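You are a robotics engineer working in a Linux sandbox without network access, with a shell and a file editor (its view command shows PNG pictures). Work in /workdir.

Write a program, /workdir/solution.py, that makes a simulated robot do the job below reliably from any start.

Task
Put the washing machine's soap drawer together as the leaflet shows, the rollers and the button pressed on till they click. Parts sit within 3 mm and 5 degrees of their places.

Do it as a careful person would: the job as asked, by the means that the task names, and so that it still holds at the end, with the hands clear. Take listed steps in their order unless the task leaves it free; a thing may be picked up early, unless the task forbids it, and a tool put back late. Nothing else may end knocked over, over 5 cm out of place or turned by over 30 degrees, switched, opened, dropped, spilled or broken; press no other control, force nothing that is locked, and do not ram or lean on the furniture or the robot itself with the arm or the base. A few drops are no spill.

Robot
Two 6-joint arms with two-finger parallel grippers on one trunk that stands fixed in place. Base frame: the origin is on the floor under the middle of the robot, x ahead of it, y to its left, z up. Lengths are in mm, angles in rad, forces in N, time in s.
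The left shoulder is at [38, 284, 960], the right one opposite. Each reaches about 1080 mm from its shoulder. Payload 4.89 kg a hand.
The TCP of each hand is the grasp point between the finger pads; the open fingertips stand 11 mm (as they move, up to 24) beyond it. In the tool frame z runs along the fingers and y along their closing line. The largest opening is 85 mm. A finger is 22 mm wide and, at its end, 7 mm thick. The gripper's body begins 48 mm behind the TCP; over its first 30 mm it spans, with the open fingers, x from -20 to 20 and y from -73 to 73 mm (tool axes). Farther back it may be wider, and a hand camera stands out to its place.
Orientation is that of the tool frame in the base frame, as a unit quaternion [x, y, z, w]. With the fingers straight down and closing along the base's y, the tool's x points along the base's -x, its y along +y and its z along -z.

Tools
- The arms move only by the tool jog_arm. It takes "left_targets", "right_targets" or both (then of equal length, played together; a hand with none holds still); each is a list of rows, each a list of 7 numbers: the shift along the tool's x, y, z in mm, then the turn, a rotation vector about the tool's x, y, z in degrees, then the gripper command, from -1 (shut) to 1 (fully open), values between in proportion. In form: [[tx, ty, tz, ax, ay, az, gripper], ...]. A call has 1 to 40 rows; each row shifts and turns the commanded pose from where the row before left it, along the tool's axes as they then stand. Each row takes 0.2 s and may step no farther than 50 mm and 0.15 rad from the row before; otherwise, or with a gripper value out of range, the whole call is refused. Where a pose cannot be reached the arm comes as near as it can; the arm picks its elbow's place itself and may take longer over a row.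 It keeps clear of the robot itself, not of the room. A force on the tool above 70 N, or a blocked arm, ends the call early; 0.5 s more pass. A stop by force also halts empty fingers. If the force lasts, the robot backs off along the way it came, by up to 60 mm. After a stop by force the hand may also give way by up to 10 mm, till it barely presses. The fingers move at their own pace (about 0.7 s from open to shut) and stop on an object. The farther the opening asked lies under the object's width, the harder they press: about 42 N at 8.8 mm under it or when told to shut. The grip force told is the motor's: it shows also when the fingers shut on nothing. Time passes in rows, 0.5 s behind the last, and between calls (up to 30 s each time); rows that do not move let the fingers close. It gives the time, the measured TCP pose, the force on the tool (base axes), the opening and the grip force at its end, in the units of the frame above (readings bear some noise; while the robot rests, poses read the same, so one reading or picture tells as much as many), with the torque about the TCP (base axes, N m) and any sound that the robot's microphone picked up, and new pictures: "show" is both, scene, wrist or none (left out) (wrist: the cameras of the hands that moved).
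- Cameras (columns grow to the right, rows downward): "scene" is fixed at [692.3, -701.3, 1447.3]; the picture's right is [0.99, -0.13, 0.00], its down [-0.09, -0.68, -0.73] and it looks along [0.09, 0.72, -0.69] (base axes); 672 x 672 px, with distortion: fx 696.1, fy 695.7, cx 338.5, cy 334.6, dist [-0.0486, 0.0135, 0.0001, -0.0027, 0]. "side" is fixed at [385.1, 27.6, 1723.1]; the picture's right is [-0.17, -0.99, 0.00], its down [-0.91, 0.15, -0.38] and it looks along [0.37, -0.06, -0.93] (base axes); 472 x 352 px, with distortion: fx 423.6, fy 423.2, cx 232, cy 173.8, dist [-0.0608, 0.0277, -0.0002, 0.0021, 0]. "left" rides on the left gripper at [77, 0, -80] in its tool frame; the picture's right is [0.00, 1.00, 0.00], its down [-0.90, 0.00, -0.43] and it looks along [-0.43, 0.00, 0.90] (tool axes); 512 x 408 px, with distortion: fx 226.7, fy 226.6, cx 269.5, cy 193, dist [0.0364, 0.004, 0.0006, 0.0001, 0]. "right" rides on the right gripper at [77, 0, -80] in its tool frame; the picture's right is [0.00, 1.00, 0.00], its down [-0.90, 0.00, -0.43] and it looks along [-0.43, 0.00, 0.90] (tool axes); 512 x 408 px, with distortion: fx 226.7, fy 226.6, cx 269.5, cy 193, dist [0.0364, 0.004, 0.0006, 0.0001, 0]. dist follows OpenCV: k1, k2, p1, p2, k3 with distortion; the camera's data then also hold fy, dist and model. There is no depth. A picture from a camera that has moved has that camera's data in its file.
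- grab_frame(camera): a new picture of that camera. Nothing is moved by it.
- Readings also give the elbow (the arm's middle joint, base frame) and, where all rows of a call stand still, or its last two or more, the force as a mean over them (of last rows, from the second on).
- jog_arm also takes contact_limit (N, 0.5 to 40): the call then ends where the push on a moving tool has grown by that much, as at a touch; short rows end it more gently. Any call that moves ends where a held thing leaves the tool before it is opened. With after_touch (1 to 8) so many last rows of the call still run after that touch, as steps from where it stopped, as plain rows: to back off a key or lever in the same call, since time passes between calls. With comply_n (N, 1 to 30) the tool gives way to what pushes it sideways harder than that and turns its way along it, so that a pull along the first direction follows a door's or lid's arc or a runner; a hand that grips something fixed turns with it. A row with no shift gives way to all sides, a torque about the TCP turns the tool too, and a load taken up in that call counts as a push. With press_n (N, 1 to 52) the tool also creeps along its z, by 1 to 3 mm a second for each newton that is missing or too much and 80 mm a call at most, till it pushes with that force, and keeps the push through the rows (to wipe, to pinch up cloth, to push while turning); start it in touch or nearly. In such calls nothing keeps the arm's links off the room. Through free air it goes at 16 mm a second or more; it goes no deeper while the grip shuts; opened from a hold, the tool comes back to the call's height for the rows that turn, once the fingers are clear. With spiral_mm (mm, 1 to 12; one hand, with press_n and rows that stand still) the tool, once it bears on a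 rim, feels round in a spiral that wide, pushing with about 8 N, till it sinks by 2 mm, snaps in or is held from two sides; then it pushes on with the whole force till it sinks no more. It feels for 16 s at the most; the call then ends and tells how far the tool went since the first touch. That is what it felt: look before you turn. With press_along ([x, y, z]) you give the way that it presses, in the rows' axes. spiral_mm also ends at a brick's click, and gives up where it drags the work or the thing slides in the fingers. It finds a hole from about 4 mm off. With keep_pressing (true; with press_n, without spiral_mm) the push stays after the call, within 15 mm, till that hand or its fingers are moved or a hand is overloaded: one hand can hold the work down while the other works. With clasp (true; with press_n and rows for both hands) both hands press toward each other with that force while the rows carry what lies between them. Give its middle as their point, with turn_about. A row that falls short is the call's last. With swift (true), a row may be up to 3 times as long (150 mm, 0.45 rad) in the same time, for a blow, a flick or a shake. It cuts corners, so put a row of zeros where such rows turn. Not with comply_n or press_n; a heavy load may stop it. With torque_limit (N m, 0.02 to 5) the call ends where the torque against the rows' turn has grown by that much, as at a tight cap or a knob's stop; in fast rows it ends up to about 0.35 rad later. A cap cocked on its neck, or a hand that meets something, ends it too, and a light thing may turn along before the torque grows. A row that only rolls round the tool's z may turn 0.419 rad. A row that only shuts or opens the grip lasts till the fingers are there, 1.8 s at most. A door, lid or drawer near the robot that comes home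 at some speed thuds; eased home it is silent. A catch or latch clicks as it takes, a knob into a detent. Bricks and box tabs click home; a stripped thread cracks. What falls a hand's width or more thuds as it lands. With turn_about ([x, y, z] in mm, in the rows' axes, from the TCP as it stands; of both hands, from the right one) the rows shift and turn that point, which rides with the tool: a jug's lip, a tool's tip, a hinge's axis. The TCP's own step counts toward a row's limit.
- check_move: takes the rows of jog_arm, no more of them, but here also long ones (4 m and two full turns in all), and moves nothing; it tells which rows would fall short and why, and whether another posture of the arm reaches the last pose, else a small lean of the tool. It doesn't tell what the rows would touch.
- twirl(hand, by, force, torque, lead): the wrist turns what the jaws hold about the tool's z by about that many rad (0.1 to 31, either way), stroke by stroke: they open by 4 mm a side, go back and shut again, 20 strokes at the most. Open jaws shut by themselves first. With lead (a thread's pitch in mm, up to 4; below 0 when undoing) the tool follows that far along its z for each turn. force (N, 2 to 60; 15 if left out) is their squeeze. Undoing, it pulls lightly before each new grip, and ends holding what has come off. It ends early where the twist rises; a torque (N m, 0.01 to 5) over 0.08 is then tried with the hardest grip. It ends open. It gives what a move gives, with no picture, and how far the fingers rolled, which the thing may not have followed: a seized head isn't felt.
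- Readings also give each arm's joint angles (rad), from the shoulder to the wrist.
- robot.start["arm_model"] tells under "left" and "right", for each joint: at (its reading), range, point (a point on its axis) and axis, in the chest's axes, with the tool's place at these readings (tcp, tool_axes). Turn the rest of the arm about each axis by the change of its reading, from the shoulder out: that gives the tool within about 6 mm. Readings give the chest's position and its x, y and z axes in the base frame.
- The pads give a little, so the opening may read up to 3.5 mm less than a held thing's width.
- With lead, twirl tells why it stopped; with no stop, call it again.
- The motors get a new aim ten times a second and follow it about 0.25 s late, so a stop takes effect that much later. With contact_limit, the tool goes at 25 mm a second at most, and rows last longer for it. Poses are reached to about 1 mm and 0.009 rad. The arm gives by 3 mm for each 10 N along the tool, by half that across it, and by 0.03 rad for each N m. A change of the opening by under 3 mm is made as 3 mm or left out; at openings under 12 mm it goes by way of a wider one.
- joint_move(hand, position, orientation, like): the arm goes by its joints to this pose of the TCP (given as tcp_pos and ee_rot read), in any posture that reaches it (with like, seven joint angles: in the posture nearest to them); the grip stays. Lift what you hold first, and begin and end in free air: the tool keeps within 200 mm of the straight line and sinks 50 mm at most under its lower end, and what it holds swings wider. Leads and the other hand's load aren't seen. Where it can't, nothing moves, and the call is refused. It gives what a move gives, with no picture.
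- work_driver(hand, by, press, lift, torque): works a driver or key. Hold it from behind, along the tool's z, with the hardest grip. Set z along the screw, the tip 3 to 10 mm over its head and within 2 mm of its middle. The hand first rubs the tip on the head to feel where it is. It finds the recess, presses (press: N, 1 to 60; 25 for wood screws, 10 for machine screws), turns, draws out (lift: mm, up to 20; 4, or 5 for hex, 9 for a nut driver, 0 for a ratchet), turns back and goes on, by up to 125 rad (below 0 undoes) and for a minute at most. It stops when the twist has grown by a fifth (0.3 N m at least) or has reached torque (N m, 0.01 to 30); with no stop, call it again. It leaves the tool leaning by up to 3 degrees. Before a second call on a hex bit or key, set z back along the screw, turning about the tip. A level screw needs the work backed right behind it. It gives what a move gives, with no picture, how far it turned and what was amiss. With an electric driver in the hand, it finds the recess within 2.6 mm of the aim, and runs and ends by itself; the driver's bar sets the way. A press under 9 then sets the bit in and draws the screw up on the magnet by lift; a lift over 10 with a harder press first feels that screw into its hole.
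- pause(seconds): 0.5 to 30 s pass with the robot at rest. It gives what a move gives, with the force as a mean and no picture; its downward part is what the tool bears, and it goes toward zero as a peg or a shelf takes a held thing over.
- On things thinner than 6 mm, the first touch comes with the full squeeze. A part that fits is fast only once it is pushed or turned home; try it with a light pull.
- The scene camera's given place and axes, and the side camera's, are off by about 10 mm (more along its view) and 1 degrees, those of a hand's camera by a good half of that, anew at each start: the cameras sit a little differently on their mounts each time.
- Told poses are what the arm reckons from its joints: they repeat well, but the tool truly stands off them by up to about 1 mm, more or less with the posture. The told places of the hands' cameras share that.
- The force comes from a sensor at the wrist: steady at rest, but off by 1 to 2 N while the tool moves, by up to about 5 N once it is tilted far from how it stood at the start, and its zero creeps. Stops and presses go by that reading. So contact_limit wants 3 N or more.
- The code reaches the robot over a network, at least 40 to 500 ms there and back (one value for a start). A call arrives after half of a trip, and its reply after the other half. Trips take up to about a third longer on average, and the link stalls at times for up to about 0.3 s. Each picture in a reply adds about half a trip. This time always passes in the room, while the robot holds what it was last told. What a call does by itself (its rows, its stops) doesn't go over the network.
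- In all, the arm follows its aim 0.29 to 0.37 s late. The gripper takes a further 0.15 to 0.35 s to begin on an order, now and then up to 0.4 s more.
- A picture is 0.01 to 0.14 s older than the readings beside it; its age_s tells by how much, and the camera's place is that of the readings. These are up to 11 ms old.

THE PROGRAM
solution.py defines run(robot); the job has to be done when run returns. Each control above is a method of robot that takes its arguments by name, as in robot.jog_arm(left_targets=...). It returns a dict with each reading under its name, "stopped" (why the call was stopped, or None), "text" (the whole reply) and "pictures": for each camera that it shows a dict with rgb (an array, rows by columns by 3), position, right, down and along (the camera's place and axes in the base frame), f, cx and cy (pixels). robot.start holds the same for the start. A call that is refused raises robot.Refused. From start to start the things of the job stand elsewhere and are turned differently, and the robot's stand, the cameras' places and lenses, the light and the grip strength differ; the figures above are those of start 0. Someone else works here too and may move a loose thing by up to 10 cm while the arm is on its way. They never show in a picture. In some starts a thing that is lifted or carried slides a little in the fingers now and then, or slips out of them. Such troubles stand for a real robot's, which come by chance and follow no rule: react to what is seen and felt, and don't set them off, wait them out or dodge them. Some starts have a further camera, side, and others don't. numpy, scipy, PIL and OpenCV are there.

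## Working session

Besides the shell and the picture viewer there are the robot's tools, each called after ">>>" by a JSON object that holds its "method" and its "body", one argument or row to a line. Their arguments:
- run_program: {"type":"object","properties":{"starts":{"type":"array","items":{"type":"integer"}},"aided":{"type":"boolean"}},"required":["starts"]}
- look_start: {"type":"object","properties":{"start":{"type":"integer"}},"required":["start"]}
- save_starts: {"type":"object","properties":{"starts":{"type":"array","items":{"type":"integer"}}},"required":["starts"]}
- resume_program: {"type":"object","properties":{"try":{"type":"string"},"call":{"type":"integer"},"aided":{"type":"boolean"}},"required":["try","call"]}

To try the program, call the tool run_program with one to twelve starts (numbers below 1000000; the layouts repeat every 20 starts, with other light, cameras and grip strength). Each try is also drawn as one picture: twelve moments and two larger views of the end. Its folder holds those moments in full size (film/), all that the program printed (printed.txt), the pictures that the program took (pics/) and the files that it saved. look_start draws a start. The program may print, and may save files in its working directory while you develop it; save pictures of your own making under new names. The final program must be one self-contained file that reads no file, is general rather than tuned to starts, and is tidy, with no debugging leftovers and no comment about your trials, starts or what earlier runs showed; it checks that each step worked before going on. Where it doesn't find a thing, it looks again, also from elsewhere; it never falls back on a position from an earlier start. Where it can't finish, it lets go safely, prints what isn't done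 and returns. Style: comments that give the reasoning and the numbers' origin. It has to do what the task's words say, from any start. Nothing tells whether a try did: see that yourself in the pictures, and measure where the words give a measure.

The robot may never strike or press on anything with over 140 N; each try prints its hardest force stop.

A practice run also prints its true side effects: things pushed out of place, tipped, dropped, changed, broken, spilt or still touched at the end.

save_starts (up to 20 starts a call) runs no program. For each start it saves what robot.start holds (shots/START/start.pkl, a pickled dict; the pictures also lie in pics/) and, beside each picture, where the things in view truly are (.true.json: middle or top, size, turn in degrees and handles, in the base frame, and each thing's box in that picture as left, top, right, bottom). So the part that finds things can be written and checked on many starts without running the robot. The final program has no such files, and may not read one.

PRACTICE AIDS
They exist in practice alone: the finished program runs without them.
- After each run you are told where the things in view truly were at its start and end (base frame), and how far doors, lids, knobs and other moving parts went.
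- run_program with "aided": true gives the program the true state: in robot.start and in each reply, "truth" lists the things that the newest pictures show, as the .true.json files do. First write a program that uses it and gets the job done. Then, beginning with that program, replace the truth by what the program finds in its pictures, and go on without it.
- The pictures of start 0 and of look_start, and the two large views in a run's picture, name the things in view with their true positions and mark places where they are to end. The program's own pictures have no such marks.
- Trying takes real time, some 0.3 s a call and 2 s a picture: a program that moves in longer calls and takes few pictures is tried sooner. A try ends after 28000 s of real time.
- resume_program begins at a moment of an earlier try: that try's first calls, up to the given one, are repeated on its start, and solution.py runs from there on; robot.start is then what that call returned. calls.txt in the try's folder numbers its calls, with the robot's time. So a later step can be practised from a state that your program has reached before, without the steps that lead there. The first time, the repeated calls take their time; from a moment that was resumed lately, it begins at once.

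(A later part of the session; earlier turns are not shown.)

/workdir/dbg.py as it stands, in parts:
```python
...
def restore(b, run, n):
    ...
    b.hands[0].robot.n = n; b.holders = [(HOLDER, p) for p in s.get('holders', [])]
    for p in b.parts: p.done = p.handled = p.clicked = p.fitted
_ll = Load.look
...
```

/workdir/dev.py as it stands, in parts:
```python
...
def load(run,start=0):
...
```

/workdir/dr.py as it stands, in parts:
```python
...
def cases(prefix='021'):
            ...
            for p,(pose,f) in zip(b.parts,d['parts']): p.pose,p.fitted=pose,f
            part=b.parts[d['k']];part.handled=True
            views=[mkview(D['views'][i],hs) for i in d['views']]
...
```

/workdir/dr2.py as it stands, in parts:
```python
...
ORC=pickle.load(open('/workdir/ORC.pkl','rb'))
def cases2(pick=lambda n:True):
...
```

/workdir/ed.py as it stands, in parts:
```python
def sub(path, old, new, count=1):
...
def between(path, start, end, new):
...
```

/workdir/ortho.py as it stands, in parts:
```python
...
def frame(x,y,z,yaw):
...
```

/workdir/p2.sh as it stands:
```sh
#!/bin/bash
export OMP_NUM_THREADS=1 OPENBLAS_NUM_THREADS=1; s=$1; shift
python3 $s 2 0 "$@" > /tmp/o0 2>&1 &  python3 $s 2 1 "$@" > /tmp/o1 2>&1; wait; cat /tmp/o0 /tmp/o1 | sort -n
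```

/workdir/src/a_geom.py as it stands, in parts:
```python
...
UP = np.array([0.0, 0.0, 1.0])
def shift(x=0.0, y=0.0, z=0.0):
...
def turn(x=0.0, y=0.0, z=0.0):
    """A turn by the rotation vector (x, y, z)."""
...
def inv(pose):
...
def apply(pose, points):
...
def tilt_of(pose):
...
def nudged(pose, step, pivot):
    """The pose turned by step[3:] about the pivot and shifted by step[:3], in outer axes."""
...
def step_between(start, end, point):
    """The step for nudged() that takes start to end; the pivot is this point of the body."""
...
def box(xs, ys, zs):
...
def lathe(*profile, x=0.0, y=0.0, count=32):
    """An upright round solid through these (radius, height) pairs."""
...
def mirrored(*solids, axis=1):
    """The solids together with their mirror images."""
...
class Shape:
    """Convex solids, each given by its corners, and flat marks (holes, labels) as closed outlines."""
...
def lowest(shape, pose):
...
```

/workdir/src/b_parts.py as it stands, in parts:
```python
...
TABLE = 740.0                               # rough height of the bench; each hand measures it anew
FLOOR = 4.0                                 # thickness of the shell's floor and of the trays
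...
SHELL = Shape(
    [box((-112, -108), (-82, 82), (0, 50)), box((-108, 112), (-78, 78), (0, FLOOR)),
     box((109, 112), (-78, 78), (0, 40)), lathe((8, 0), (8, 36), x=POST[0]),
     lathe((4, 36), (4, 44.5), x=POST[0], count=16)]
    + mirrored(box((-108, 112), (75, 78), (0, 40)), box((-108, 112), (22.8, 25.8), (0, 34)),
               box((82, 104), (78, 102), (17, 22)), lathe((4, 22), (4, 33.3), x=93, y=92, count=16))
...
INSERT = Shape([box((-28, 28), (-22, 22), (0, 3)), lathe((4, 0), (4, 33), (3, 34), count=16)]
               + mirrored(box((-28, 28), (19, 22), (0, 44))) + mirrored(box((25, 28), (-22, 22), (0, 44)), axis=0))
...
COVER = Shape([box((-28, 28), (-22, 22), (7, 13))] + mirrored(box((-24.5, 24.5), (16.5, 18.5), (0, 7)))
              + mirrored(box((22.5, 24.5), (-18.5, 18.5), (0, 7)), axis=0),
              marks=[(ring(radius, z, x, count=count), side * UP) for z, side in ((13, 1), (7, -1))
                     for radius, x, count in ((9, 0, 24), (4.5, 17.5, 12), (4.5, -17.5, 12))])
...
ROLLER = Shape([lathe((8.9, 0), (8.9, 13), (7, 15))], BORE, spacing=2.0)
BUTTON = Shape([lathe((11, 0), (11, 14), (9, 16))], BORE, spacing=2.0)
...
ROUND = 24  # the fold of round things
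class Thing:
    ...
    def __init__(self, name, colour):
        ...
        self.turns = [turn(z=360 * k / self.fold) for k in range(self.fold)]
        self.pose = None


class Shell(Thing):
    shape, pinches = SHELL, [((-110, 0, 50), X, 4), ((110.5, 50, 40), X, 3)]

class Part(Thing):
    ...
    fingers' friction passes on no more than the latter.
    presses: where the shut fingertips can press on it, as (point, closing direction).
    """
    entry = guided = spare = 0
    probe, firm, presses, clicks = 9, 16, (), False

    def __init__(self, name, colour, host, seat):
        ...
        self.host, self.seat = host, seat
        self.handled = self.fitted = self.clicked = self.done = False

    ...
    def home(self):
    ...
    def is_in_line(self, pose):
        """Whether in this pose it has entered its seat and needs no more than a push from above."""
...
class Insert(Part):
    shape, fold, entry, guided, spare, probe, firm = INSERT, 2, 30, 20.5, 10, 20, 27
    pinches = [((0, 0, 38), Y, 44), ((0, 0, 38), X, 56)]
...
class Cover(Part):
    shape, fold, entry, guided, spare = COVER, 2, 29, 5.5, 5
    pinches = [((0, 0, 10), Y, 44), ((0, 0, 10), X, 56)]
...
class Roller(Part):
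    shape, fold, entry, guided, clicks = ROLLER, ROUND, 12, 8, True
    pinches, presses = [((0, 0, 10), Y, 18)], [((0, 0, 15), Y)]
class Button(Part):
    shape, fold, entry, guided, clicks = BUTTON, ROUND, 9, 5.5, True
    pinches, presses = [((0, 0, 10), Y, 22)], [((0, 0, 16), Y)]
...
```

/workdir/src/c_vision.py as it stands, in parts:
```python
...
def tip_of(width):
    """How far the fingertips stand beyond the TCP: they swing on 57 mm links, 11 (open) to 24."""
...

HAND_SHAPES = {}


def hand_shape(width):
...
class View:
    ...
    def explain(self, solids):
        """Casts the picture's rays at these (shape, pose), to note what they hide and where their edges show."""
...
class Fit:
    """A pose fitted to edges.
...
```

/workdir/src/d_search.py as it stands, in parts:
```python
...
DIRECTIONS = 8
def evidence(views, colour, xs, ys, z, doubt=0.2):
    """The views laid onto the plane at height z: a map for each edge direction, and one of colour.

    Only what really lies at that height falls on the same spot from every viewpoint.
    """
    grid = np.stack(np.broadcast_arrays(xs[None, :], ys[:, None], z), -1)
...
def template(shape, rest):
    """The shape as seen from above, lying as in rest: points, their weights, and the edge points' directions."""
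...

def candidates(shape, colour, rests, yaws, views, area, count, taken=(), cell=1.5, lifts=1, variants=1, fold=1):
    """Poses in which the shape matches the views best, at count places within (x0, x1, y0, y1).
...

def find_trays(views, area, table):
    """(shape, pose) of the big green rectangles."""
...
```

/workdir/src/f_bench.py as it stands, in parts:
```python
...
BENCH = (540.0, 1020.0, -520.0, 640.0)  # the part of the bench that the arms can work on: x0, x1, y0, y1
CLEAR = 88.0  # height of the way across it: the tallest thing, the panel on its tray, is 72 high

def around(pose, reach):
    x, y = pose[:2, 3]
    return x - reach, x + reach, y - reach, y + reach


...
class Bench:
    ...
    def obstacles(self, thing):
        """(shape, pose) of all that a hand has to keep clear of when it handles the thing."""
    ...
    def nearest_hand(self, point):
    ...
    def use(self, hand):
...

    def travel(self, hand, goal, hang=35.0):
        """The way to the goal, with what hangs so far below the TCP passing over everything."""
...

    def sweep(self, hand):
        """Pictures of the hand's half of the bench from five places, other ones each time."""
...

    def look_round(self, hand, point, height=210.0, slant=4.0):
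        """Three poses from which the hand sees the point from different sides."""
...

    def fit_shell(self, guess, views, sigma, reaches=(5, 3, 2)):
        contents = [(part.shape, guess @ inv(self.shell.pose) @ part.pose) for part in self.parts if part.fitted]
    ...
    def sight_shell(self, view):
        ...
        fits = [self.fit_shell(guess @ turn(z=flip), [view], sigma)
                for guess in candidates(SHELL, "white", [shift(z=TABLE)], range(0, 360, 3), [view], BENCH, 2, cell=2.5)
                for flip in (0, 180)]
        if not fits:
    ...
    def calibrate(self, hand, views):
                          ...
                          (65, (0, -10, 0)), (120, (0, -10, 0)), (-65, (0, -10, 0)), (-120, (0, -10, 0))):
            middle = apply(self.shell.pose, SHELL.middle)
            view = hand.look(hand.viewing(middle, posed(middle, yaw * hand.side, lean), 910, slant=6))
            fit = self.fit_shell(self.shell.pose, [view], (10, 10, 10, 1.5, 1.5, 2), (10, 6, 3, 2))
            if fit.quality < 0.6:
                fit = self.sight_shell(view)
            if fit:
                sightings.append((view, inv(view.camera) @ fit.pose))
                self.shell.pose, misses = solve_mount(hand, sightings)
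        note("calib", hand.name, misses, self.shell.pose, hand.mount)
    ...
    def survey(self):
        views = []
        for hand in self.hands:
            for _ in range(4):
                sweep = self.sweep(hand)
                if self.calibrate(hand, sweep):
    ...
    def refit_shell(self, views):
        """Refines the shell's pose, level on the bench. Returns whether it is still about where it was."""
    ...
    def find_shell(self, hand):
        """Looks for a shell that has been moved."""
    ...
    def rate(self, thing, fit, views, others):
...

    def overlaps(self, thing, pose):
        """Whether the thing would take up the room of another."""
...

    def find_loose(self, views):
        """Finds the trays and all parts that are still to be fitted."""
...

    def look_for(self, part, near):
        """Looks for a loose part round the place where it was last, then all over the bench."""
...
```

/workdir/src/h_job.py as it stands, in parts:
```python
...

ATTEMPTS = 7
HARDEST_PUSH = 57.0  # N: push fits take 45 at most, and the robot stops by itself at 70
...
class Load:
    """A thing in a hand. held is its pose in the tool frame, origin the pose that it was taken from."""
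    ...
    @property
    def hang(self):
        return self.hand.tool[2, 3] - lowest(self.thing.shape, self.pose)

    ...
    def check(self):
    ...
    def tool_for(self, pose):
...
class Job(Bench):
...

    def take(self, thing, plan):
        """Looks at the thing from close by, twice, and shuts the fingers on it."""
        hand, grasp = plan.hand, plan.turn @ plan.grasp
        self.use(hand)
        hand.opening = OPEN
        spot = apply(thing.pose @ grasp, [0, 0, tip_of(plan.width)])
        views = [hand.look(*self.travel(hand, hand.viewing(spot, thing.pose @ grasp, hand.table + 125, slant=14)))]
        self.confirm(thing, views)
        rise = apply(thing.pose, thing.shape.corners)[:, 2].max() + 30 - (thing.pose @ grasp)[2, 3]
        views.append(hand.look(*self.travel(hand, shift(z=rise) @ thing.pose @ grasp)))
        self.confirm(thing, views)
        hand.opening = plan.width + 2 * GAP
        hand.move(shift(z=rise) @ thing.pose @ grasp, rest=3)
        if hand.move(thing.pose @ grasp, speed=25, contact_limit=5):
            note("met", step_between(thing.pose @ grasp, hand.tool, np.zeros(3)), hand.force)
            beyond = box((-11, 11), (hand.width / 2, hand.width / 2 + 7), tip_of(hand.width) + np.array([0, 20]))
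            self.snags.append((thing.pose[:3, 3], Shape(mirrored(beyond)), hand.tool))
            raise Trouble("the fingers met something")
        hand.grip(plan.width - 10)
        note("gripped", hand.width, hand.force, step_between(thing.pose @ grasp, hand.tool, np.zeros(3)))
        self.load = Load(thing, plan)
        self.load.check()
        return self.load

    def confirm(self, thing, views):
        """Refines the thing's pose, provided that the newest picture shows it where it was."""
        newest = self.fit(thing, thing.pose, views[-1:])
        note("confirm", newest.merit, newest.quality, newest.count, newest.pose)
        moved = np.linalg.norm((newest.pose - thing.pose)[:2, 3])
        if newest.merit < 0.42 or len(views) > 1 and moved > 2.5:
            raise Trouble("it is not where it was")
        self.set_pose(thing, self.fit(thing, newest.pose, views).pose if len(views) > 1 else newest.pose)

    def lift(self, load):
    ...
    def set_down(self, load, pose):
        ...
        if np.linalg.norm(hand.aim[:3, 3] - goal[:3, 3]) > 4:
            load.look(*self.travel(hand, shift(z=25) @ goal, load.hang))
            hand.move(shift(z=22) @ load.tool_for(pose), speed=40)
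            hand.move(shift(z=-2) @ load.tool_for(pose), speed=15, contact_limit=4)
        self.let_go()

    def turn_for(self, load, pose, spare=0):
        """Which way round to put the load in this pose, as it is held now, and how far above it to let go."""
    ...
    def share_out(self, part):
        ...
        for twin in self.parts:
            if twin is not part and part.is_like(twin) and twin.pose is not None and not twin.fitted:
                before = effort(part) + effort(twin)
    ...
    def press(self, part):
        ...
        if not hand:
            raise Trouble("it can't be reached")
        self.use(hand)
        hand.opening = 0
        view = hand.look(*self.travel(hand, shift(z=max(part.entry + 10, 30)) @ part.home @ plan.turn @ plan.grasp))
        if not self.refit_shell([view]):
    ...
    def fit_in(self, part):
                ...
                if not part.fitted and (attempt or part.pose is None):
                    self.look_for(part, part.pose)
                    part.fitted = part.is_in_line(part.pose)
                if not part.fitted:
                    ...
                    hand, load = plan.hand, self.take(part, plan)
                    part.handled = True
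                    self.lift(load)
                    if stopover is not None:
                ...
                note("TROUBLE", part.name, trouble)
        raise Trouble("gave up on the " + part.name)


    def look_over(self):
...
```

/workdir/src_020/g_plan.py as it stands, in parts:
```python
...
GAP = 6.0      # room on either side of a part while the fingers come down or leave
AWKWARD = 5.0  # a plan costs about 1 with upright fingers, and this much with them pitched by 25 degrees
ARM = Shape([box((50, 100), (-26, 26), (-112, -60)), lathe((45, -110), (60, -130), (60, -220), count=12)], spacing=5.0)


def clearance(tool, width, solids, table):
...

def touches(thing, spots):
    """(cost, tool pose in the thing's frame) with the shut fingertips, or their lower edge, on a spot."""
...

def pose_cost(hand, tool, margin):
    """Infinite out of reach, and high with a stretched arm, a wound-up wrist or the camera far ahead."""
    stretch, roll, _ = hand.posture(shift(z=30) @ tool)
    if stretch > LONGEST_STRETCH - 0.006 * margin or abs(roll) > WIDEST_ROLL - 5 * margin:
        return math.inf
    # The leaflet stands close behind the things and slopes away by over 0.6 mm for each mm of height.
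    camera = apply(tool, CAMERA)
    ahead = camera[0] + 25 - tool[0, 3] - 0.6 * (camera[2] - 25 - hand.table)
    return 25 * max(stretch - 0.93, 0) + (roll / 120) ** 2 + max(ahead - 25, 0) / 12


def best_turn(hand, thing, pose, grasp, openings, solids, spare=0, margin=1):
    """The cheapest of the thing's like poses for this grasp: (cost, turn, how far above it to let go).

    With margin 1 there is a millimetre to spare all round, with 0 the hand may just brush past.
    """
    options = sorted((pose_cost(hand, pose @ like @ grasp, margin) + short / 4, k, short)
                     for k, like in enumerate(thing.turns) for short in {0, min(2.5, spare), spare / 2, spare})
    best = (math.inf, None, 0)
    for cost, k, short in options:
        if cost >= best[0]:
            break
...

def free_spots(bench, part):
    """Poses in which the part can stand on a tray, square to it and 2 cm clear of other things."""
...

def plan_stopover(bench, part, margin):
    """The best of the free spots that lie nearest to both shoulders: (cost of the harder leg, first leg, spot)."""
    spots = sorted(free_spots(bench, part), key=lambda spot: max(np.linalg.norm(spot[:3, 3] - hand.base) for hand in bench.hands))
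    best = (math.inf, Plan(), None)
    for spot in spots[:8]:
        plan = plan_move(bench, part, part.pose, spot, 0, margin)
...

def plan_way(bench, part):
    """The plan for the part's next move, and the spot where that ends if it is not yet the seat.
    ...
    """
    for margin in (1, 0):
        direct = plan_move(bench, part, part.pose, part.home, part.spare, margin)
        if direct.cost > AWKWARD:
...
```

View /workdir/v/a.png

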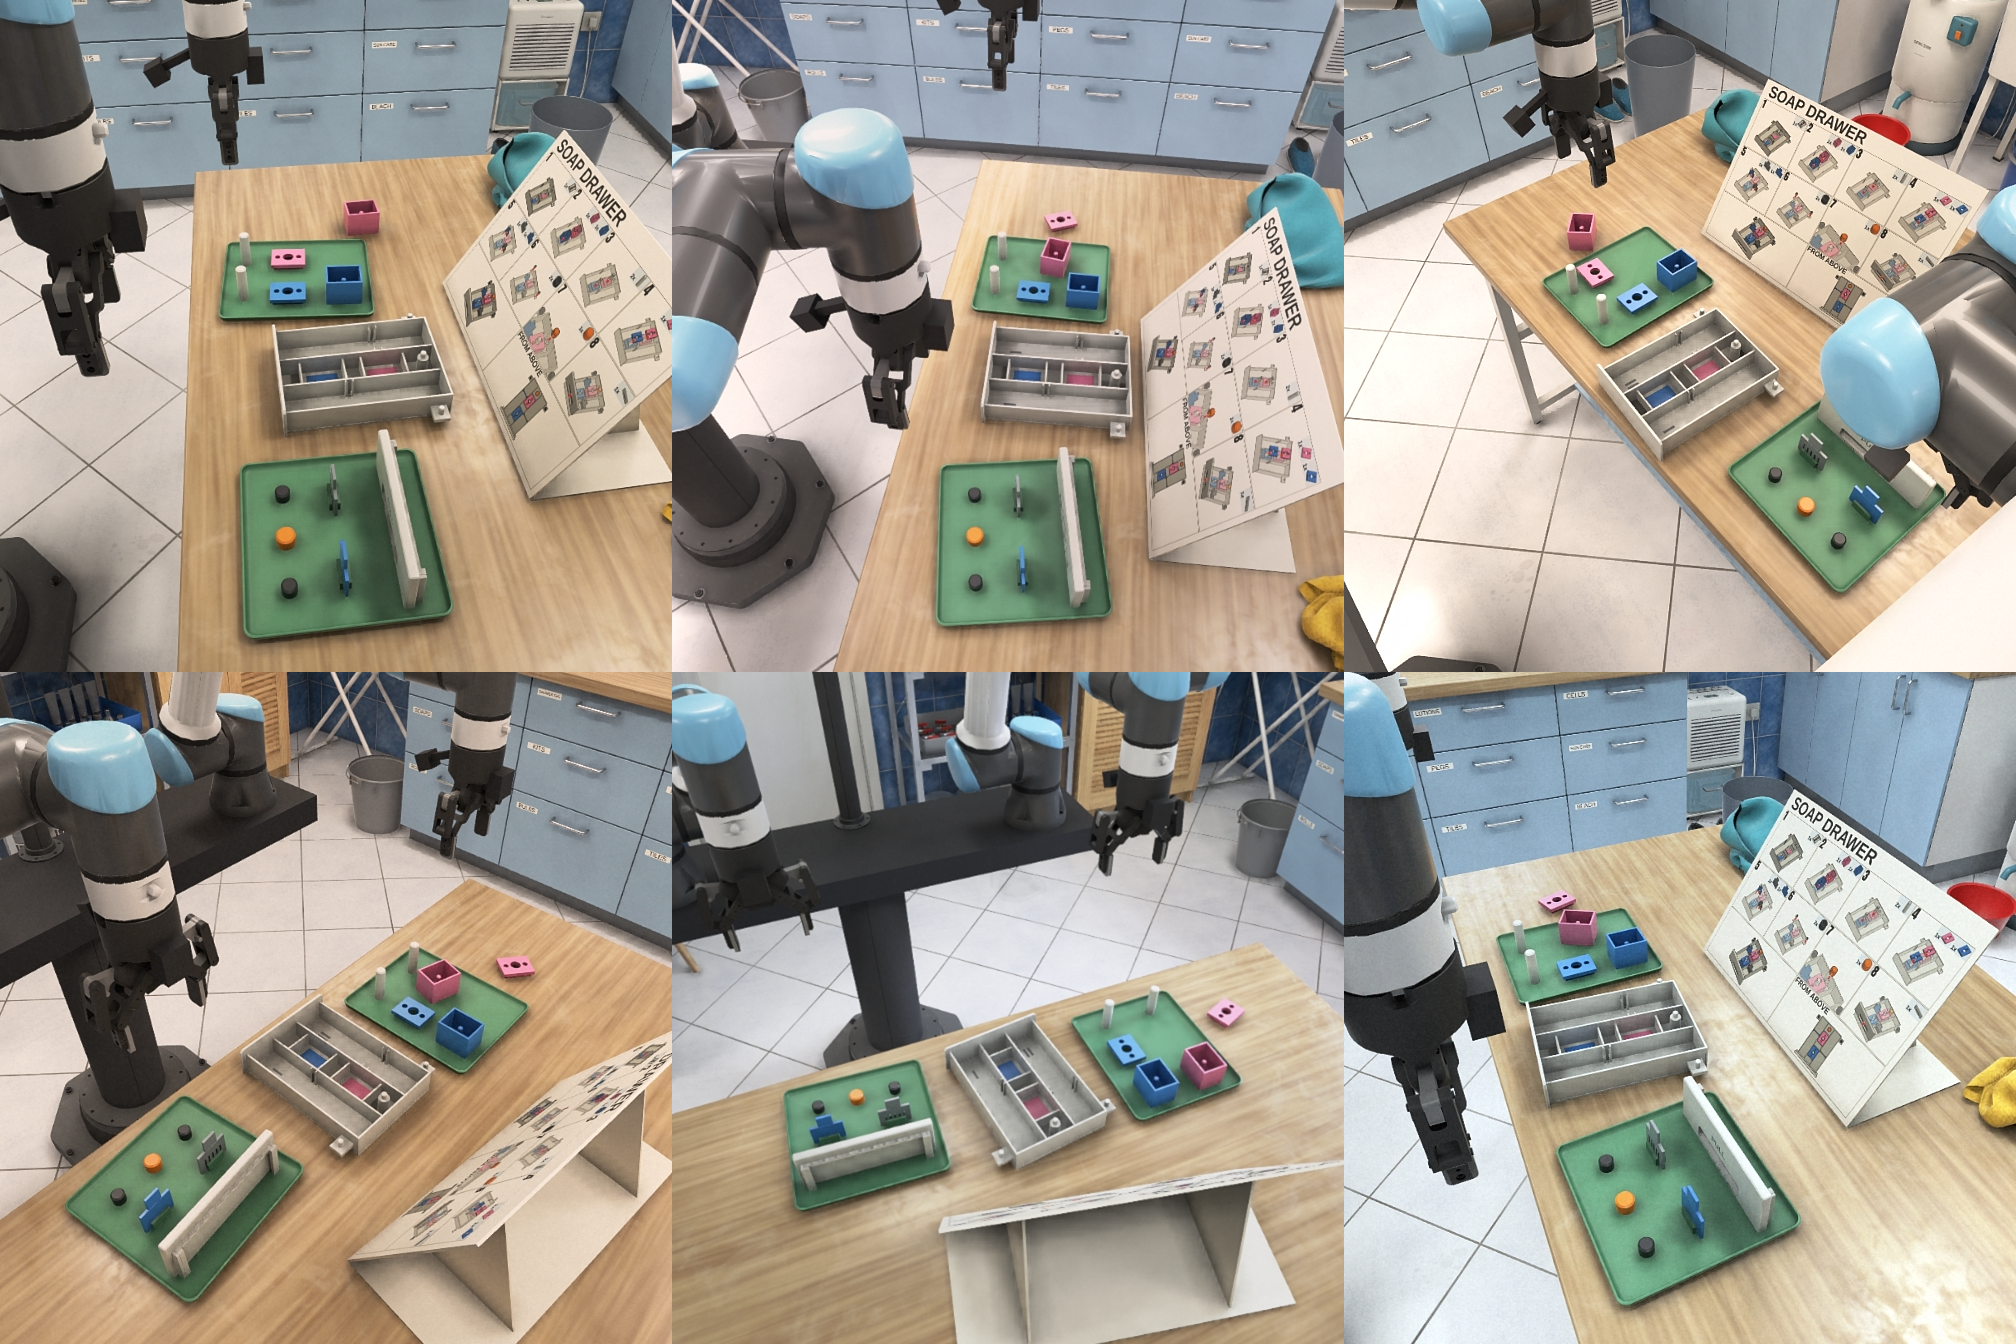

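```bash
cd /workdir && cat > /tmp/e9.py <<'E'
from ed import *
A='src/a_geom.py';B='src/b_parts.py';C='src/c_vision.py';V='src/d_search.py';H='src/e_hand.py';F='src/f_bench.py';G='src/g_plan.py';J='src/h_job.py'
between(V,'def candidates(','def find_trays','''class Matches:
    """How well a shape matches the views at each place of a grid over the area (x0, x1, y0, y1).

    rests are ways to lie on the bench, each with the yaws to try; they are also tried at so many
    heights, 4 mm apart.
    """

    def __init__(self, shape, colour, rests, views, area, cell, heights=1, doubt=0.2):
        templates = [template(shape, rest) for rest, _ in rests]
        everything = np.vstack([points for points, _, _ in templates])
        margin = int(np.hypot(*everything[:, :2].T).max() / cell) + 2
        xs = np.arange(area[0] - margin * cell, area[1] + (margin + 1) * cell, cell)
        ys = np.arange(area[2] - margin * cell, area[3] + (margin + 1) * cell, cell)
        rows, columns = len(ys) - 2 * margin, len(xs) - 2 * margin
        top = everything[:, 2].max()
        levels = np.unique(np.round((everything[:, 2, None] - top) / 4) + np.arange(heights))
        maps = np.stack([evidence(views, colour, xs, ys, top + 4 * level, doubt) for level in levels], 1)
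        self.cell, self.corner = cell, np.array([xs[margin], ys[margin]])
        self.poses, self.scores, self.levels = [], [], []
        for (rest, yaws), (points, weights, angles) in zip(rests, templates):
            layers = np.searchsorted(levels, np.round((points[:, 2] - top) / 4))
            for yaw in yaws:
                cells = np.round(apply(turn(z=yaw), points)[:, :2] / cell).astype(int) + margin
                channels = np.full(len(points), -1)
                channels[:len(angles)] = np.round((angles / np.pi + yaw / 180) * DIRECTIONS) % DIRECTIONS
                score = np.zeros((heights, rows, columns), np.float32)
                for (column, row), layer, channel, weight in zip(cells, layers, channels, weights.astype(np.float32)):
                    score += weight * maps[channel, layer:layer + heights, row:row + rows, column:column + columns]
                self.poses.append(turn(z=yaw) @ rest)
                self.scores.append(score.max(0))
                self.levels.append(score.argmax(0).astype(np.uint8))

    def best(self, count, taken=(), apart=12.0, variants=1, least=0.15):
        """So many variants at each of the count best places, off the ground that the (shape, pose) in taken stand on."""
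        best = np.max(self.scores, 0)
        for shape, pose in taken:
            outline = (apply(pose, shape.corners)[:, :2] - self.corner) / self.cell
            outline = cv2.convexHull(outline.round().astype(np.int32))
            cv2.polylines(cv2.fillConvexPoly(best, outline, 0), [outline], True, 0, int(14 / self.cell))
        found = []
        while len(found) < count * variants and best.max() > least:
            cells = np.argwhere(best > 0)
            peak = np.unravel_index(best.argmax(), best.shape)
            rows, columns = cells[np.linalg.norm(cells - peak, axis=1) < apart / self.cell].T
            scores = np.array([score[rows, columns] for score in self.scores])
            for k in np.argsort(-scores.max(1))[:variants]:
                row, column = rows[scores[k].argmax()], columns[scores[k].argmax()]
                x, y = self.corner + self.cell * np.array([column, row])
                found.append(shift(x, y, 4.0 * self.levels[k][row, column]) @ self.poses[k])
            best[rows, columns] = 0
        return found


''')
sub(V,'''    Only what really lies at that height falls on the same spot from every viewpoint.
''','''    Only what really lies at that height falls on the same spot from every viewpoint. doubt counts
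    like so many blank views, and thereby against spots that few views show.
''')
sub(F,'''                for guess in candidates(SHELL, "white", [shift(z=TABLE)], range(0, 360, 3), [view], BENCH, 2, cell=2.5)
''','''                for guess in Matches(SHELL, "white", [(shift(z=TABLE), range(0, 360, 3))], [view], BENCH, 2.5).best(2)
''')
sub(F,'''def around(pose, reach):
    x, y = pose[:2, 3]
    return x - reach, x + reach, y - reach, y + reach
''','''def around(place, reach):
    return place[0] - reach, place[0] + reach, place[1] - reach, place[1] + reach
''')
between(F,'    def travel(','    def sweep','''    def travel(self, hand, goal, load=((0, 0, 35),)):
        """The way to the goal on which the hand and its load (corners in the tool frame) pass over everything."""
        corners = np.vstack([hand_shape(hand.width).corners, ARM.corners, load])
        hang = max(-(corners @ pose[2, :3]).min() for pose in [hand.aim] + hand.steps(hand.aim, goal))
        return hand.route(goal, hand.table + CLEAR + hang)

''')
between(F,'    def look_round(','    def fit_shell','''    def look_round(self, hand, point, height):
        """Pictures of the point from four sides."""
        self.use(hand)
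        poses = [hand.viewing(point, posed(point, yaw, lean), hand.table + height, slant=6)
                 for yaw, lean in ((40, (-18, -8, 0)), (0, (0, -24, 0)), (-40, (18, -8, 0)), (0, (0, 8, 0)))]
        return [hand.look(*hand.route(pose, pose[2, 3])) for pose in poses]

    def look_at(self, place, height):
        """The same with the nearest hand, which has to be empty."""
        hand = self.nearest_hand(place)
        hand.opening = OPEN
        return self.look_round(hand, place, height)

''')
sub(F,'''            views = []
            for pose in self.look_round(hand, apply(self.shell.pose, SHELL.middle), height):
                views.append(hand.look(*hand.route(pose, hand.table + 200)))
''','''            views = self.look_round(hand, apply(self.shell.pose, SHELL.middle), height)
''')
between(F,'    def overlaps(','    def find_loose','''    def overlaps(self, part, pose, solids, share=0.04):
        """Whether more than that share of the part would take up the room of one of the solids."""
        inside = apply(pose, part.shape.skin - 1.4 * part.shape.skin_normals)
        return any(np.mean(shape.depth(apply(inv(other), inside)) > 0) > share for shape, other in solids)

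    def can_lie(self, part, pose, table):
        """Whether the part would rest on something without sinking into it. The trays are known less well."""
        points = apply(pose, np.vstack([part.shape.points, part.shape.skin]))
        height, solids = points[:, 2].min() - table, self.solids(part)
        gaps = [-shape.depth(apply(inv(other), points)).max() for shape, other in solids + self.trays + self.holders]
        return (height > -3 and min(height, *gaps) < 3
                and not self.overlaps(part, pose, solids) and not self.overlaps(part, pose, self.trays, 0.1))

    def search(self, part, views, area):
        """All fits of the part standing upright on the bench or a tray in the area, the best first."""
        big, solids = part.shape.radius > 60, self.solids(part)
        yaws = np.arange(0, 360 / part.fold, 2 if big else 6) if part.fold < ROUND else [0]
        rests = [(shift(z=views[0].hand.table + FLOOR / 2), yaws)]
        guesses = Matches(part.shape, part.colour, rests, views, area, 2.5 if big else 1.5).best(2 if big else 8, solids)
        if part.fold == 1:
            guesses += [guess @ turn(z=180) for guess in guesses]
        fits = [self.fit(part, guess, views) for guess in guesses]
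        return sorted((fit for fit in fits if not self.overlaps(part, fit.pose, solids)), key=lambda fit: -fit.merit)

    def search_fallen(self, part, views, area):
        """The best fit of the part in the area, lying or leaning in any way and on anything."""
        shape, table, solids = part.shape, views[0].hand.table, self.solids(part)
        for view in views:
            view.explain(solids + self.trays + self.holders)
        step, rests = 45 if shape.radius < 20 else 18, []
        for tilt in range(0, 181, step):
            on_end = tilt % 180 == 0
            for spin in [0] if on_end else np.arange(0, 360 / part.fold, 22.5):
                rest = turn(y=tilt) @ turn(z=spin) @ shift(*-shape.middle)
                yaws = np.arange(0, 360 / part.fold if on_end else 360, min(step, 30))
                rests.append((shift(z=table - lowest(shape, rest)) @ rest, yaws))
        matches = Matches(shape, part.colour, rests, views, area, np.clip(shape.radius / 13, 1.5, 5), heights=15, doubt=2)
        guesses = matches.best(6, apart=max(shape.radius / 2, 12), variants=8, least=0.08)
        guesses += [shift(z=z) @ part.home for z in range(0, part.entry + 4, 6)]

        def fit_from(guess):
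            fit = self.rate(part, Fit(shape, guess, views, (6, 6, 6, 15, 15, 15), (7, 4, 3, 2), solids), views, solids)
            fit.merit *= part.is_in_line(fit.pose) or self.can_lie(part, fit.pose, table)
            return fit

        fits = [fit_from(guess) for guess in guesses]
        for _ in range(2):
            # Parallel edges hold a fit in the wrong place, and some parts look much the same from both ends.
            for fit in sorted(fits, key=lambda fit: -fit.merit)[:2]:
                nudges = np.kron(np.diag([4, 4, 5, 12, 12, 12]), [[1], [-1]])
                fits += [fit_from(nudged(fit.pose, nudge, apply(fit.pose, shape.middle))) for nudge in nudges]
                fits += [fit_from(fit.pose @ nudged(np.eye(4), np.r_[0, 0, 0, 180 * axis], shape.middle)) for axis in (X, Y)]
        self.fits = sorted(fits, key=lambda fit: -fit.merit)
        return max(fits, key=lambda fit: fit.merit)

''')
between(F,'    def look_for(',None,'''    def find_fallen(self, part, place):
        """The part's pose near the place, however it lies, or None. A find has to hold up in a closer look."""
        for height, reach, quality in ((200, 130, 0.55), (150, 15, 0.6)):
            views = self.look_at(place, height)
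            if np.linalg.norm(place - self.shell.pose[:3, 3]) < 160 and not self.refit_shell(views):
                self.find_shell(views[0].hand)
            fit = self.search_fallen(part, views, around(place, reach))
            note("fallen", part.name, fit.merit, fit.quality, fit.colour, fit.count, apply(fit.pose, part.shape.middle), tilt_of(fit.pose), fit.pose[:3, 2])
            if fit.merit < 0.33 or fit.quality < quality:
                return None
            place = apply(fit.pose, part.shape.middle)
        # A round part is given the spin at which the fingers close on it level.
        return fit.pose @ turn(z=math.degrees(math.atan2(fit.pose[2, 1], fit.pose[2, 0])) * (part.fold == ROUND))

    def look_for(self, part):
        """Looks for a loose part round the place where it was last, then all over the bench."""
        last, part.pose = part.pose, None
        place = part.home[:3, 3] if last is None else np.r_[last[:2, 3], TABLE + 20]
        if last is not None and not part.astray:
            fits = self.search(part, self.look_at(place, 200), around(place, 130))
            note("look for", part.name, [(f.merit, f.quality, f.colour, f.count, f.pose) for f in fits[:2]])
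            if fits and fits[0].merit > 0.5:
                part.pose = fits[0].pose
        for _ in range(2):
            if part.pose is None and not part.astray:
                self.find_loose([view for hand in self.hands for view in self.sweep(hand)])
        grid = box((660, 840), range(-400, 601, 200), (TABLE + 20,))
        for spot in [place] + sorted(grid, key=lambda spot: np.linalg.norm(spot - place)):
            if part.pose is None:
                part.astray, part.pose = True, self.find_fallen(part, spot)
        return part.pose is not None
''')
sub(B,'''        self.pose = None


class Shell''','''        self.pose = None
        self.astray = False  # whether it may lie in any way, not having been set down properly


class Shell''')
sub(B,'self.handled = self.fitted','self.fitted')
sub(B,'''    presses: where the shut fingertips can press on it, as (point, closing direction).
    """
    entry = guided = spare = 0
''','''    presses: where the shut fingertips can press on it, as (point, closing direction).
    rocks: from up to this tilt it falls back on its foot.
    """
    entry = guided = spare = rocks = 0
''')
sub(B,'shape, fold, entry, guided, spare, probe, firm = INSERT, 2, 30, 20.5, 10, 20, 27','shape, fold, entry, guided, spare, probe, firm, rocks = INSERT, 2, 30, 20.5, 10, 20, 27, 30')
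sub(B,'shape, fold, entry, guided, spare = COVER, 2, 29, 5.5, 5','shape, fold, entry, guided, spare, rocks = COVER, 2, 29, 5.5, 5, 75')
sub(B,'clicks = ROLLER, ROUND, 12, 8, True','rocks, clicks = ROLLER, ROUND, 12, 8, 30, True')
sub(B,'clicks = BUTTON, ROUND, 9, 5.5, True','rocks, clicks = BUTTON, ROUND, 9, 5.5, 30, True')
arm='ARM = Shape([box((50, 100), (-26, 26), (-112, -60)), lathe((45, -110), (60, -130), (60, -220), count=12)], spacing=5.0)\n'
sub(G,arm,'')
sub(C,'HAND_SHAPES = {}\n','# The camera and the wrist, in the tool frame.\n'+arm+'HAND_SHAPES = {}\n')
sub(G,'''def touches(''','''def all_round_grasps(part):
    """Grasps like those above, but from every side and across any two opposite faces."""
    shape, axes = part.shape, np.eye(3)
    spans = {(int(closing[1]), width, closing @ point) for point, closing, width in part.pinches}
    spans |= {(k, round(np.ptp(shape.corners[:, k])), shape.middle[k]) for k in range(part.fold == ROUND, 3)}
    for (k, width, middle), pitch in itertools.product(sorted(spans), range(0, 360, 15)):
        faces = [shape.points[np.abs(shape.points[:, k] - middle - side * width / 2) < 0.4] for side in (-1, 1)]
        if width + 2 * GAP > OPEN or not all(map(len, faces)):
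            continue
        # Turning the part by a half changes the fingers' places too, except across its top and foot.
        for sign in (1,) if k < 2 and part.fold > 1 else (1, -1):
            tool = shift(*middle * axes[k])
            tool[:3, :3] = np.c_[axes[k - 1], sign * axes[k], sign * np.cross(axes[k - 1], axes[k])]
            tool = tool @ turn(y=pitch)
            local = [apply(inv(tool), face) for face in faces]
            asides = np.linspace(local[0][:, 0].min() - 6, local[0][:, 0].max() + 6, 5)
            for aside, depth in itertools.product(asides, (12, 7, 3)):
                # The pads reach that deep over both faces, at least 3 mm in from their own edges.
                first = max(face[np.abs(face[:, 0] - aside) < 8, 2].min(initial=1000) for face in local)
                grasp = tool @ shift(aside, 0, first + depth - tip_of(width))
                if first < 1000 and clearance(grasp, width + 2 * GAP, [(shape, np.eye(4))], -1000) > 2:
                    yield 10 / (depth + 2) + 2 * abs(aside - asides[2]) / np.ptp(asides), grasp, width


def touches(''')
between(G,'def pose_cost(','def best_turn','''def pose_cost(hand, tool, margin):
    """Infinite out of reach, and high with a stretched arm, a wound-up or low wrist, or the camera far ahead."""
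    lean = 180 - tilt_of(tool)
    if lean > STEEPEST_LEAN:
        return math.inf
    stretch, roll, joints = hand.posture(shift(z=30) @ tool)
    if stretch > LONGEST_STRETCH - 0.006 * margin or abs(roll) > WIDEST_ROLL - 5 * margin:
        return math.inf

    def ahead(point, radius):
        # The leaflet stands close behind the things and slopes away by over 0.6 mm for each mm of height.
        return point[0] + radius - 0.6 * (point[2] - radius - hand.table)

    for joint in np.array(joints[1:4]) - 30 * UP:
        if joint[2] < hand.table + 130 or ahead(joint, 60) > max(tool[0, 3] + 25, LEAFLET):
            return math.inf
    return (25 * max(stretch - 0.93, 0) + (roll / 120) ** 2 + max(lean - 41, 0) / 8
            + max(ahead(apply(tool, CAMERA), 25) - tool[0, 3] - 25, 0) / 12)


''')
sub(G,'pitched by 25 degrees\n','pitched by 25 degrees\nSTEEPEST_LEAN = 62.0  # beyond it the wrist comes down on the bench\nLEAFLET = 900.0       # its foot is no nearer than this\n')
between(G,'def free_spots(','def plan_stopover','''def free_spots(bench, part, tilt=0):
    """Poses with that tilt on a tray, square to it and 2 cm clear of other things, the easiest to reach first.

    A tilted part points to the left or right, which is where the hands can lean farthest.
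    """
    spots = []
    quarters, spins = (range(4), (0, 90)) if tilt % 180 else (range(max(4 // part.fold, 1)), (0,))
    for (shape, pose), quarter, spin in itertools.product(bench.trays, quarters, spins[:1 + (part.fold < ROUND)]):
        rest = turn(z=90 * quarter) @ turn(y=tilt) @ turn(z=spin) @ shift(*-part.shape.middle)
        room = shape.corners.max(0)[:2] - np.abs(apply(rest, part.shape.corners)).max(0)[:2]
        if room.min() > 9 and abs((pose @ rest)[0, 2]) <= abs((pose @ rest)[1, 2]) + 0.01:
            for x, y in itertools.product(*(np.unique(np.linspace(-1, 1, 4) * max(side - 25, 0)) for side in room)):
                spot = pose @ shift(x, y, FLOOR - lowest(part.shape, rest)) @ rest
                if all(other.depth(apply(inv(place) @ spot, part.shape.points)).max() < -20
                       for other, place in bench.solids() + bench.holders):
                    spots.append(spot)
    return sorted(spots, key=lambda spot: max(np.linalg.norm(spot[:3, 3] - hand.base) for hand in bench.hands))


''')
sub(G,'''    """The best of the free spots that lie nearest to both shoulders: (cost of the harder leg, first leg, spot)."""
    spots = sorted(free_spots(bench, part), key=lambda spot: max(np.linalg.norm(spot[:3, 3] - hand.base) for hand in bench.hands))
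    best = (math.inf, Plan(), None)
    for spot in spots[:8]:''','''    """The best way to the seat by way of a free spot: (cost of the harder leg, first leg, spot)."""
    best = (math.inf, Plan(), None)
    for spot in free_spots(bench, part)[:8]:''')
sub(G,'''def plan_way(''','''def plan_rescue(bench, part, margin):
    """For a part that lies over or in a tight place: the move that brings it to a free spot, as upright as can be.

    Leaning first one way and then the other, a hand turns it by about 100 degrees in one move.
    """
    solids, picks = bench.obstacles(part), []
    for (cost, grasp, width), hand in itertools.product(all_round_grasps(part), bench.hands):
        more, like, _ = best_turn(hand, part, part.pose, grasp, (width + 2 * GAP, width), solids, 0, margin)
        if like is not None:
            picks.append(Plan(cost + more, hand, like, grasp, width))
    picks.sort(key=lambda plan: plan.cost)
    note("picks", len(picks))
    for tilt in [*range(0, part.rocks + 1, 15), 90, 180] if picks else ():
        best, spots = (Plan(), None), free_spots(bench, part, tilt)
        for plan, spot in itertools.product(picks, spots[::len(spots) // 16 + 1]):
            if plan.cost < best[0].cost - 0.5:
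                openings = (plan.width + 2 * GAP, plan.width)
                cost = plan.cost + best_turn(plan.hand, part, spot, plan.grasp, openings, solids, 0, margin)[0]
                if cost < best[0].cost:
                    best = plan._replace(cost=cost), spot
        if best[0].hand:
            return best
    return None


def plan_way(''')
sub(G,'''    for margin in (1, 0):
        direct''','''    for margin in (1, 0) if tilt_of(part.pose) < 15 else ():
        direct''')
sub(G,'''    raise Trouble("it can't be reached")


def plan_touch''','''    rescue = plan_rescue(bench, part, 1) or plan_rescue(bench, part, 0)
    if not rescue:
        raise Trouble("it can't be reached")
    return rescue


def plan_touch''')
sub(J,'ATTEMPTS = 7','ATTEMPTS = 9')
sub(J,'''    def hang(self):
        return self.hand.tool[2, 3] - lowest(self.thing.shape, self.pose)''','''    def corners(self):
        return apply(self.held, self.thing.shape.corners)''')
sub(J,'load.hang','load.corners',2)
between(J,'    def take(','    def confirm','''    def take(self, thing, plan):
        """Looks at the thing from close by, twice, and shuts the fingers on it."""
        hand, grasp = plan.hand, plan.turn @ plan.grasp
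        self.use(hand)
        hand.opening = OPEN
        # The pads come down within their own plane.
        goal = thing.pose @ grasp
        upward = UP - goal[2, 1] * goal[:3, 1]
        upward /= upward[2]
        rise = apply(thing.pose, thing.shape.corners)[:, 2].max() + 30 - goal[2, 3]
        while clearance(shift(*rise * upward) @ goal, OPEN, self.obstacles(thing), hand.table) < 5:
            rise += 5
        far = hand.viewing(apply(goal, [0, 0, tip_of(plan.width)]), goal, hand.table + 125, slant=14)
        views = []
        for pose in (shift(0, 0, 40) @ shift(*rise * upward) @ goal if thing.astray else far, None):
            pose = hand.within_reach(shift(*rise * upward) @ thing.pose @ grasp if pose is None else pose)
            views.append(hand.look(*self.travel(hand, pose)))
            self.confirm(thing, views)
        goal, hand.opening = thing.pose @ grasp, plan.width + 2 * GAP
        hand.move(shift(*rise * upward) @ goal, rest=3)
        if hand.move(goal, speed=25, contact_limit=5) and hand.tool[2, 3] > goal[2, 3] + 2:
            note("met", step_between(goal, hand.tool, np.zeros(3)), hand.force)
            beyond = box((-11, 11), (hand.width / 2, hand.width / 2 + 7), tip_of(hand.width) + np.array([0, 20]))
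            self.snags.append((thing.pose[:3, 3], Shape(mirrored(beyond)), hand.tool))
            raise Trouble("the fingers met something")
        hand.grip(plan.width - 10)
        note("gripped", hand.width, hand.force, step_between(goal, hand.tool, np.zeros(3)))
        self.load = Load(thing, plan)
        self.load.check()
        thing.astray = True
        return self.load

''')
sub(J,'if newest.merit < 0.42 or','if newest.merit < (0.3 if thing.astray else 0.42) or')
sub(J,'''            hand.move(shift(z=-2) @ load.tool_for(pose), speed=15, contact_limit=4)
        self.let_go()
''','''            hand.move(shift(z=-2) @ load.tool_for(pose), speed=15, contact_limit=4)
        load.thing.astray = not load.is_held or tilt_of(pose) > 5 or lowest(load.thing.shape, pose) > hand.table + 8
        self.let_go()
''')
sub(J,'''                    self.look_for(part, part.pose)
''','''                    if not self.look_for(part):
                        print("%s: it was not found" % part.name)
                        break
''')
sub(J,'''                    part.handled = True
''','')
sub(J,'''        middle = apply(self.shell.pose, SHELL.middle)
        hand = self.nearest_hand(middle)
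        self.use(hand)
        hand.opening = OPEN
        views = [hand.look(*self.travel(hand, pose)) for pose in self.look_round(hand, middle, 160, slant=14)]
        if not self.refit_shell(views):
            self.find_shell(hand)
''','''        views = self.look_at(apply(self.shell.pose, SHELL.middle), 160)
        if not self.refit_shell(views):
            self.find_shell(views[0].hand)
''')
sub(J,'''gave up on the " + part.name)

''','''gave up on the " + part.name)
''')
sub(J,'not twin.fitted:','not twin.fitted and not part.astray:')
sub('dbg.py','p.done = p.handled = p.clicked','p.done = p.astray = p.clicked')
sub('dr.py','part.handled=True','part.astray=True')
E
PYTHONPATH=. python3 /tmp/e9.py && cat > t24.py <<'E'
from dr2 import *
mod=int(sys.argv[1]);rem=int(sys.argv[2]);only=list(map(int,sys.argv[3:]))
import dev
def note(*a): N.append(a[1:])
dev.note=note
for n,b,part,views,d,pose in cases2(lambda n:n%mod==rem and (not only or n in only) and n in ORC):
    pose=pose@turn(z=math.degrees(math.atan2(pose[2,1],pose[2,0]))*(part.fold==ROUND))
    part.pose=pose;s='%d %s z%.0f tilt %.0f:'%(n,part.name[:12],apply(pose,part.shape.middle)[2],tilt_of(pose))
    if part.host.pose is None or part.host is not b.shell and not part.host.fitted: part.host,part.seat=b.shell,part.host.seat@part.seat
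    for leg in range(4):
        t0=time.time();N=[]
        if part.is_in_line(part.pose): s+=' inline';break
        try: plan,spot=plan_way(b,part)
        except Trouble as e: s+=' FAIL %s %.0fs'%(N,time.time()-t0);break
        t=part.pose@plan.turn@plan.grasp
        s+=' [%s c%.1f w%d lean %.0f -> %s %.0fs]'%(plan.hand.name[0],plan.cost,plan.width,180-tilt_of(t),'seat' if spot is None else '%.0f'%tilt_of(spot),time.time()-t0)
        if spot is None or tilt_of(spot)<=part.rocks+1 and leg>=0 and tilt_of(part.pose)>15: break
        part.pose=spot
    print(s,flush=True)
E
timeout 570 ./p2.sh t24.py $(seq 0 35) || cat /tmp/o0 /tmp/o1 | sort -n
```

```text
                                 ~~~~~~^^^^^^^^^^^^^^^^^^^^^^^^^^^^^^^^^^^^^^^^^^^^^^^^^^^^^^^^^^^^^^
                                 ~~~~~~^^^^^^^^^^^^^^^^^^^^^^^^^^^^^^^^^^^^^^^^^^^^^^^^^^^^^^^^^^^^^^
                  ^
                  ^
           ~~~~~~~~~~~~~^^^^^^^
           ~~~~~~~~~~~~~^^^^^^^
    def note(*a): N.append(a[1:])
    def note(*a): N.append(a[1:])
    for n,b,part,views,d,pose in cases2(lambda n:n%mod==rem and (not only or n in only) and n in ORC):
    for n,b,part,views,d,pose in cases2(lambda n:n%mod==rem and (not only or n in only) and n in ORC):
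    if not b.refit_shell(views):
    if not b.refit_shell(views):
    note("shell", fit.quality, fit.count, step_between(self.shell.pose, fit.pose, SHELL.middle))
    note("shell", fit.quality, fit.count, step_between(self.shell.pose, fit.pose, SHELL.middle))
    ~~~~^^^^^^^^^^^^^^^^^^^^^^^^^^^^^^^^^^^^^^^^^^^^^^^^^^^^^^^^^^^^^^^^^^^^^^^^^^^^^^^^^^^^^^^^
    ~~~~^^^^^^^^^^^^^^^^^^^^^^^^^^^^^^^^^^^^^^^^^^^^^^^^^^^^^^^^^^^^^^^^^^^^^^^^^^^^^^^^^^^^^^^^
  File "/workdir/dr2.py", line 11, in cases2
  File "/workdir/dr2.py", line 11, in cases2
  File "/workdir/src/f_bench.py", line 165, in refit_shell
  File "/workdir/src/f_bench.py", line 165, in refit_shell
  File "/workdir/t24.py", line 4, in note
  File "/workdir/t24.py", line 4, in note
  File "/workdir/t24.py", line 6, in <module>
  File "/workdir/t24.py", line 6, in <module>
NameError: name 'N' is not defined
NameError: name 'N' is not defined
Traceback (most recent call last):
Traceback (most recent call last):
```

```bash
cd /workdir && sed -i 's/^import dev$/import dev;N=[]/' t24.py && timeout 570 ./p2.sh t24.py $(seq 0 35) || cat /tmp/o0 /tmp/o1 | sort -n
```

```text
0 tube in the  z747 tilt 89: [r c4.8 w16 lean 44 -> 0 35s]
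1 pink cover z755 tilt 172: [l c6.6 w44 lean 35 -> 90 4s] [l c3.2 w44 lean 45 -> 0 4s]
2 blue cover z789 tilt 0: inline
3 comb z748 tilt 102: [r c45.0 w48 lean 13 -> 90 6s] [l c42.4 w48 lean 45 -> 0 6s]
4 flap z745 tilt 90: [r c16.6 w56 lean 0 -> 90 4s] [l c42.3 w48 lean 45 -> 0 6s]
5 left roller z751 tilt 178: [l c3.5 w18 lean 16 -> 180 7s] [l c4.5 w18 lean 45 -> 90 15s] [l c7.8 w18 lean 60 -> 0 28s]
6 right roller z747 tilt 1: [r c8.6 w18 lean 24 -> seat 32s]
7 button z752 tilt 1: [r c2.7 w22 lean 8 -> seat 1s]
8 panel z787 tilt 3: [r c1.8 w12 lean 3 -> seat 0s]
9 tube in the  z775 tilt 1: [r c0.6 w16 lean 1 -> seat 0s]
10 pink cover z766 tilt 147: FAIL [(0,), (0,)] 4s
11 blue cover z751 tilt 178: [l c7.6 w56 lean 59 -> 75 3s]
12 comb z779 tilt 67: [l c2.1 w4 lean 22 -> 0 4s]
13 flap z746 tilt 90: [l c44.8 w48 lean 1 -> 90 6s] [l c8.0 w56 lean 0 -> 90 5s] [l c42.4 w48 lean 45 -> 0 4s]
14 left roller z749 tilt 95: FAIL [(0,), (0,)] 43s
16 button z756 tilt 2: [l c1.6 w22 lean 2 -> seat 1s]
17 panel z759 tilt 74: [r c3.0 w68 lean 49 -> 90 2s] [r c2.7 w22 lean 45 -> 0 3s]
18 tube in the  z769 tilt 36: [r c1.6 w16 lean 21 -> 0 20s]
19 pink cover z758 tilt 1: [l c3.2 w56 lean 1 -> seat 1s]
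20 comb z767 tilt 1: [r c1.0 w22 lean 1 -> seat 0s]
21 flap z745 tilt 90: FAIL [(0,), (0,)] 4s
22 left roller z752 tilt 3: [l c4.1 w18 lean 3 -> seat 4s]
23 right roller z751 tilt 3: [r c26.3 w18 lean 17 -> seat 70s]
24 button z752 tilt 178: [r c3.6 w22 lean 45 -> 90 10s] [r c4.8 w22 lean 60 -> 0 24s]
25 panel z751 tilt 90: FAIL [(22,), (23,)] 6s
26 blue insert z789 tilt 38: [l c1.0 w56 lean 23 -> 0 4s]
27 tube in the  z765 tilt 90: [l c3.2 w16 lean 45 -> 0 23s]
28 tube in the  z775 tilt 0: [r c0.6 w16 lean 0 -> seat 0s]
29 pink cover z752 tilt 2: [l c4.4 w56 lean 9 -> seat 1s]
30 comb z742 tilt 89: [l c9.4 w48 lean 1 -> 90 7s] [l c42.4 w48 lean 45 -> 0 5s]
31 flap z807 tilt 142: [r c1.7 w4 lean 37 -> 90 4s] [l c2.2 w4 lean 45 -> 0 4s]
32 left roller z750 tilt 178: FAIL [(0,), (0,)] 20s
33 right roller z749 tilt 94: [r c4.6 w18 lean 49 -> 15 18s]
34 button z748 tilt 178: [r c8.5 w22 lean 32 -> 90 12s] [r c5.7 w22 lean 45 -> 0 27s]
```

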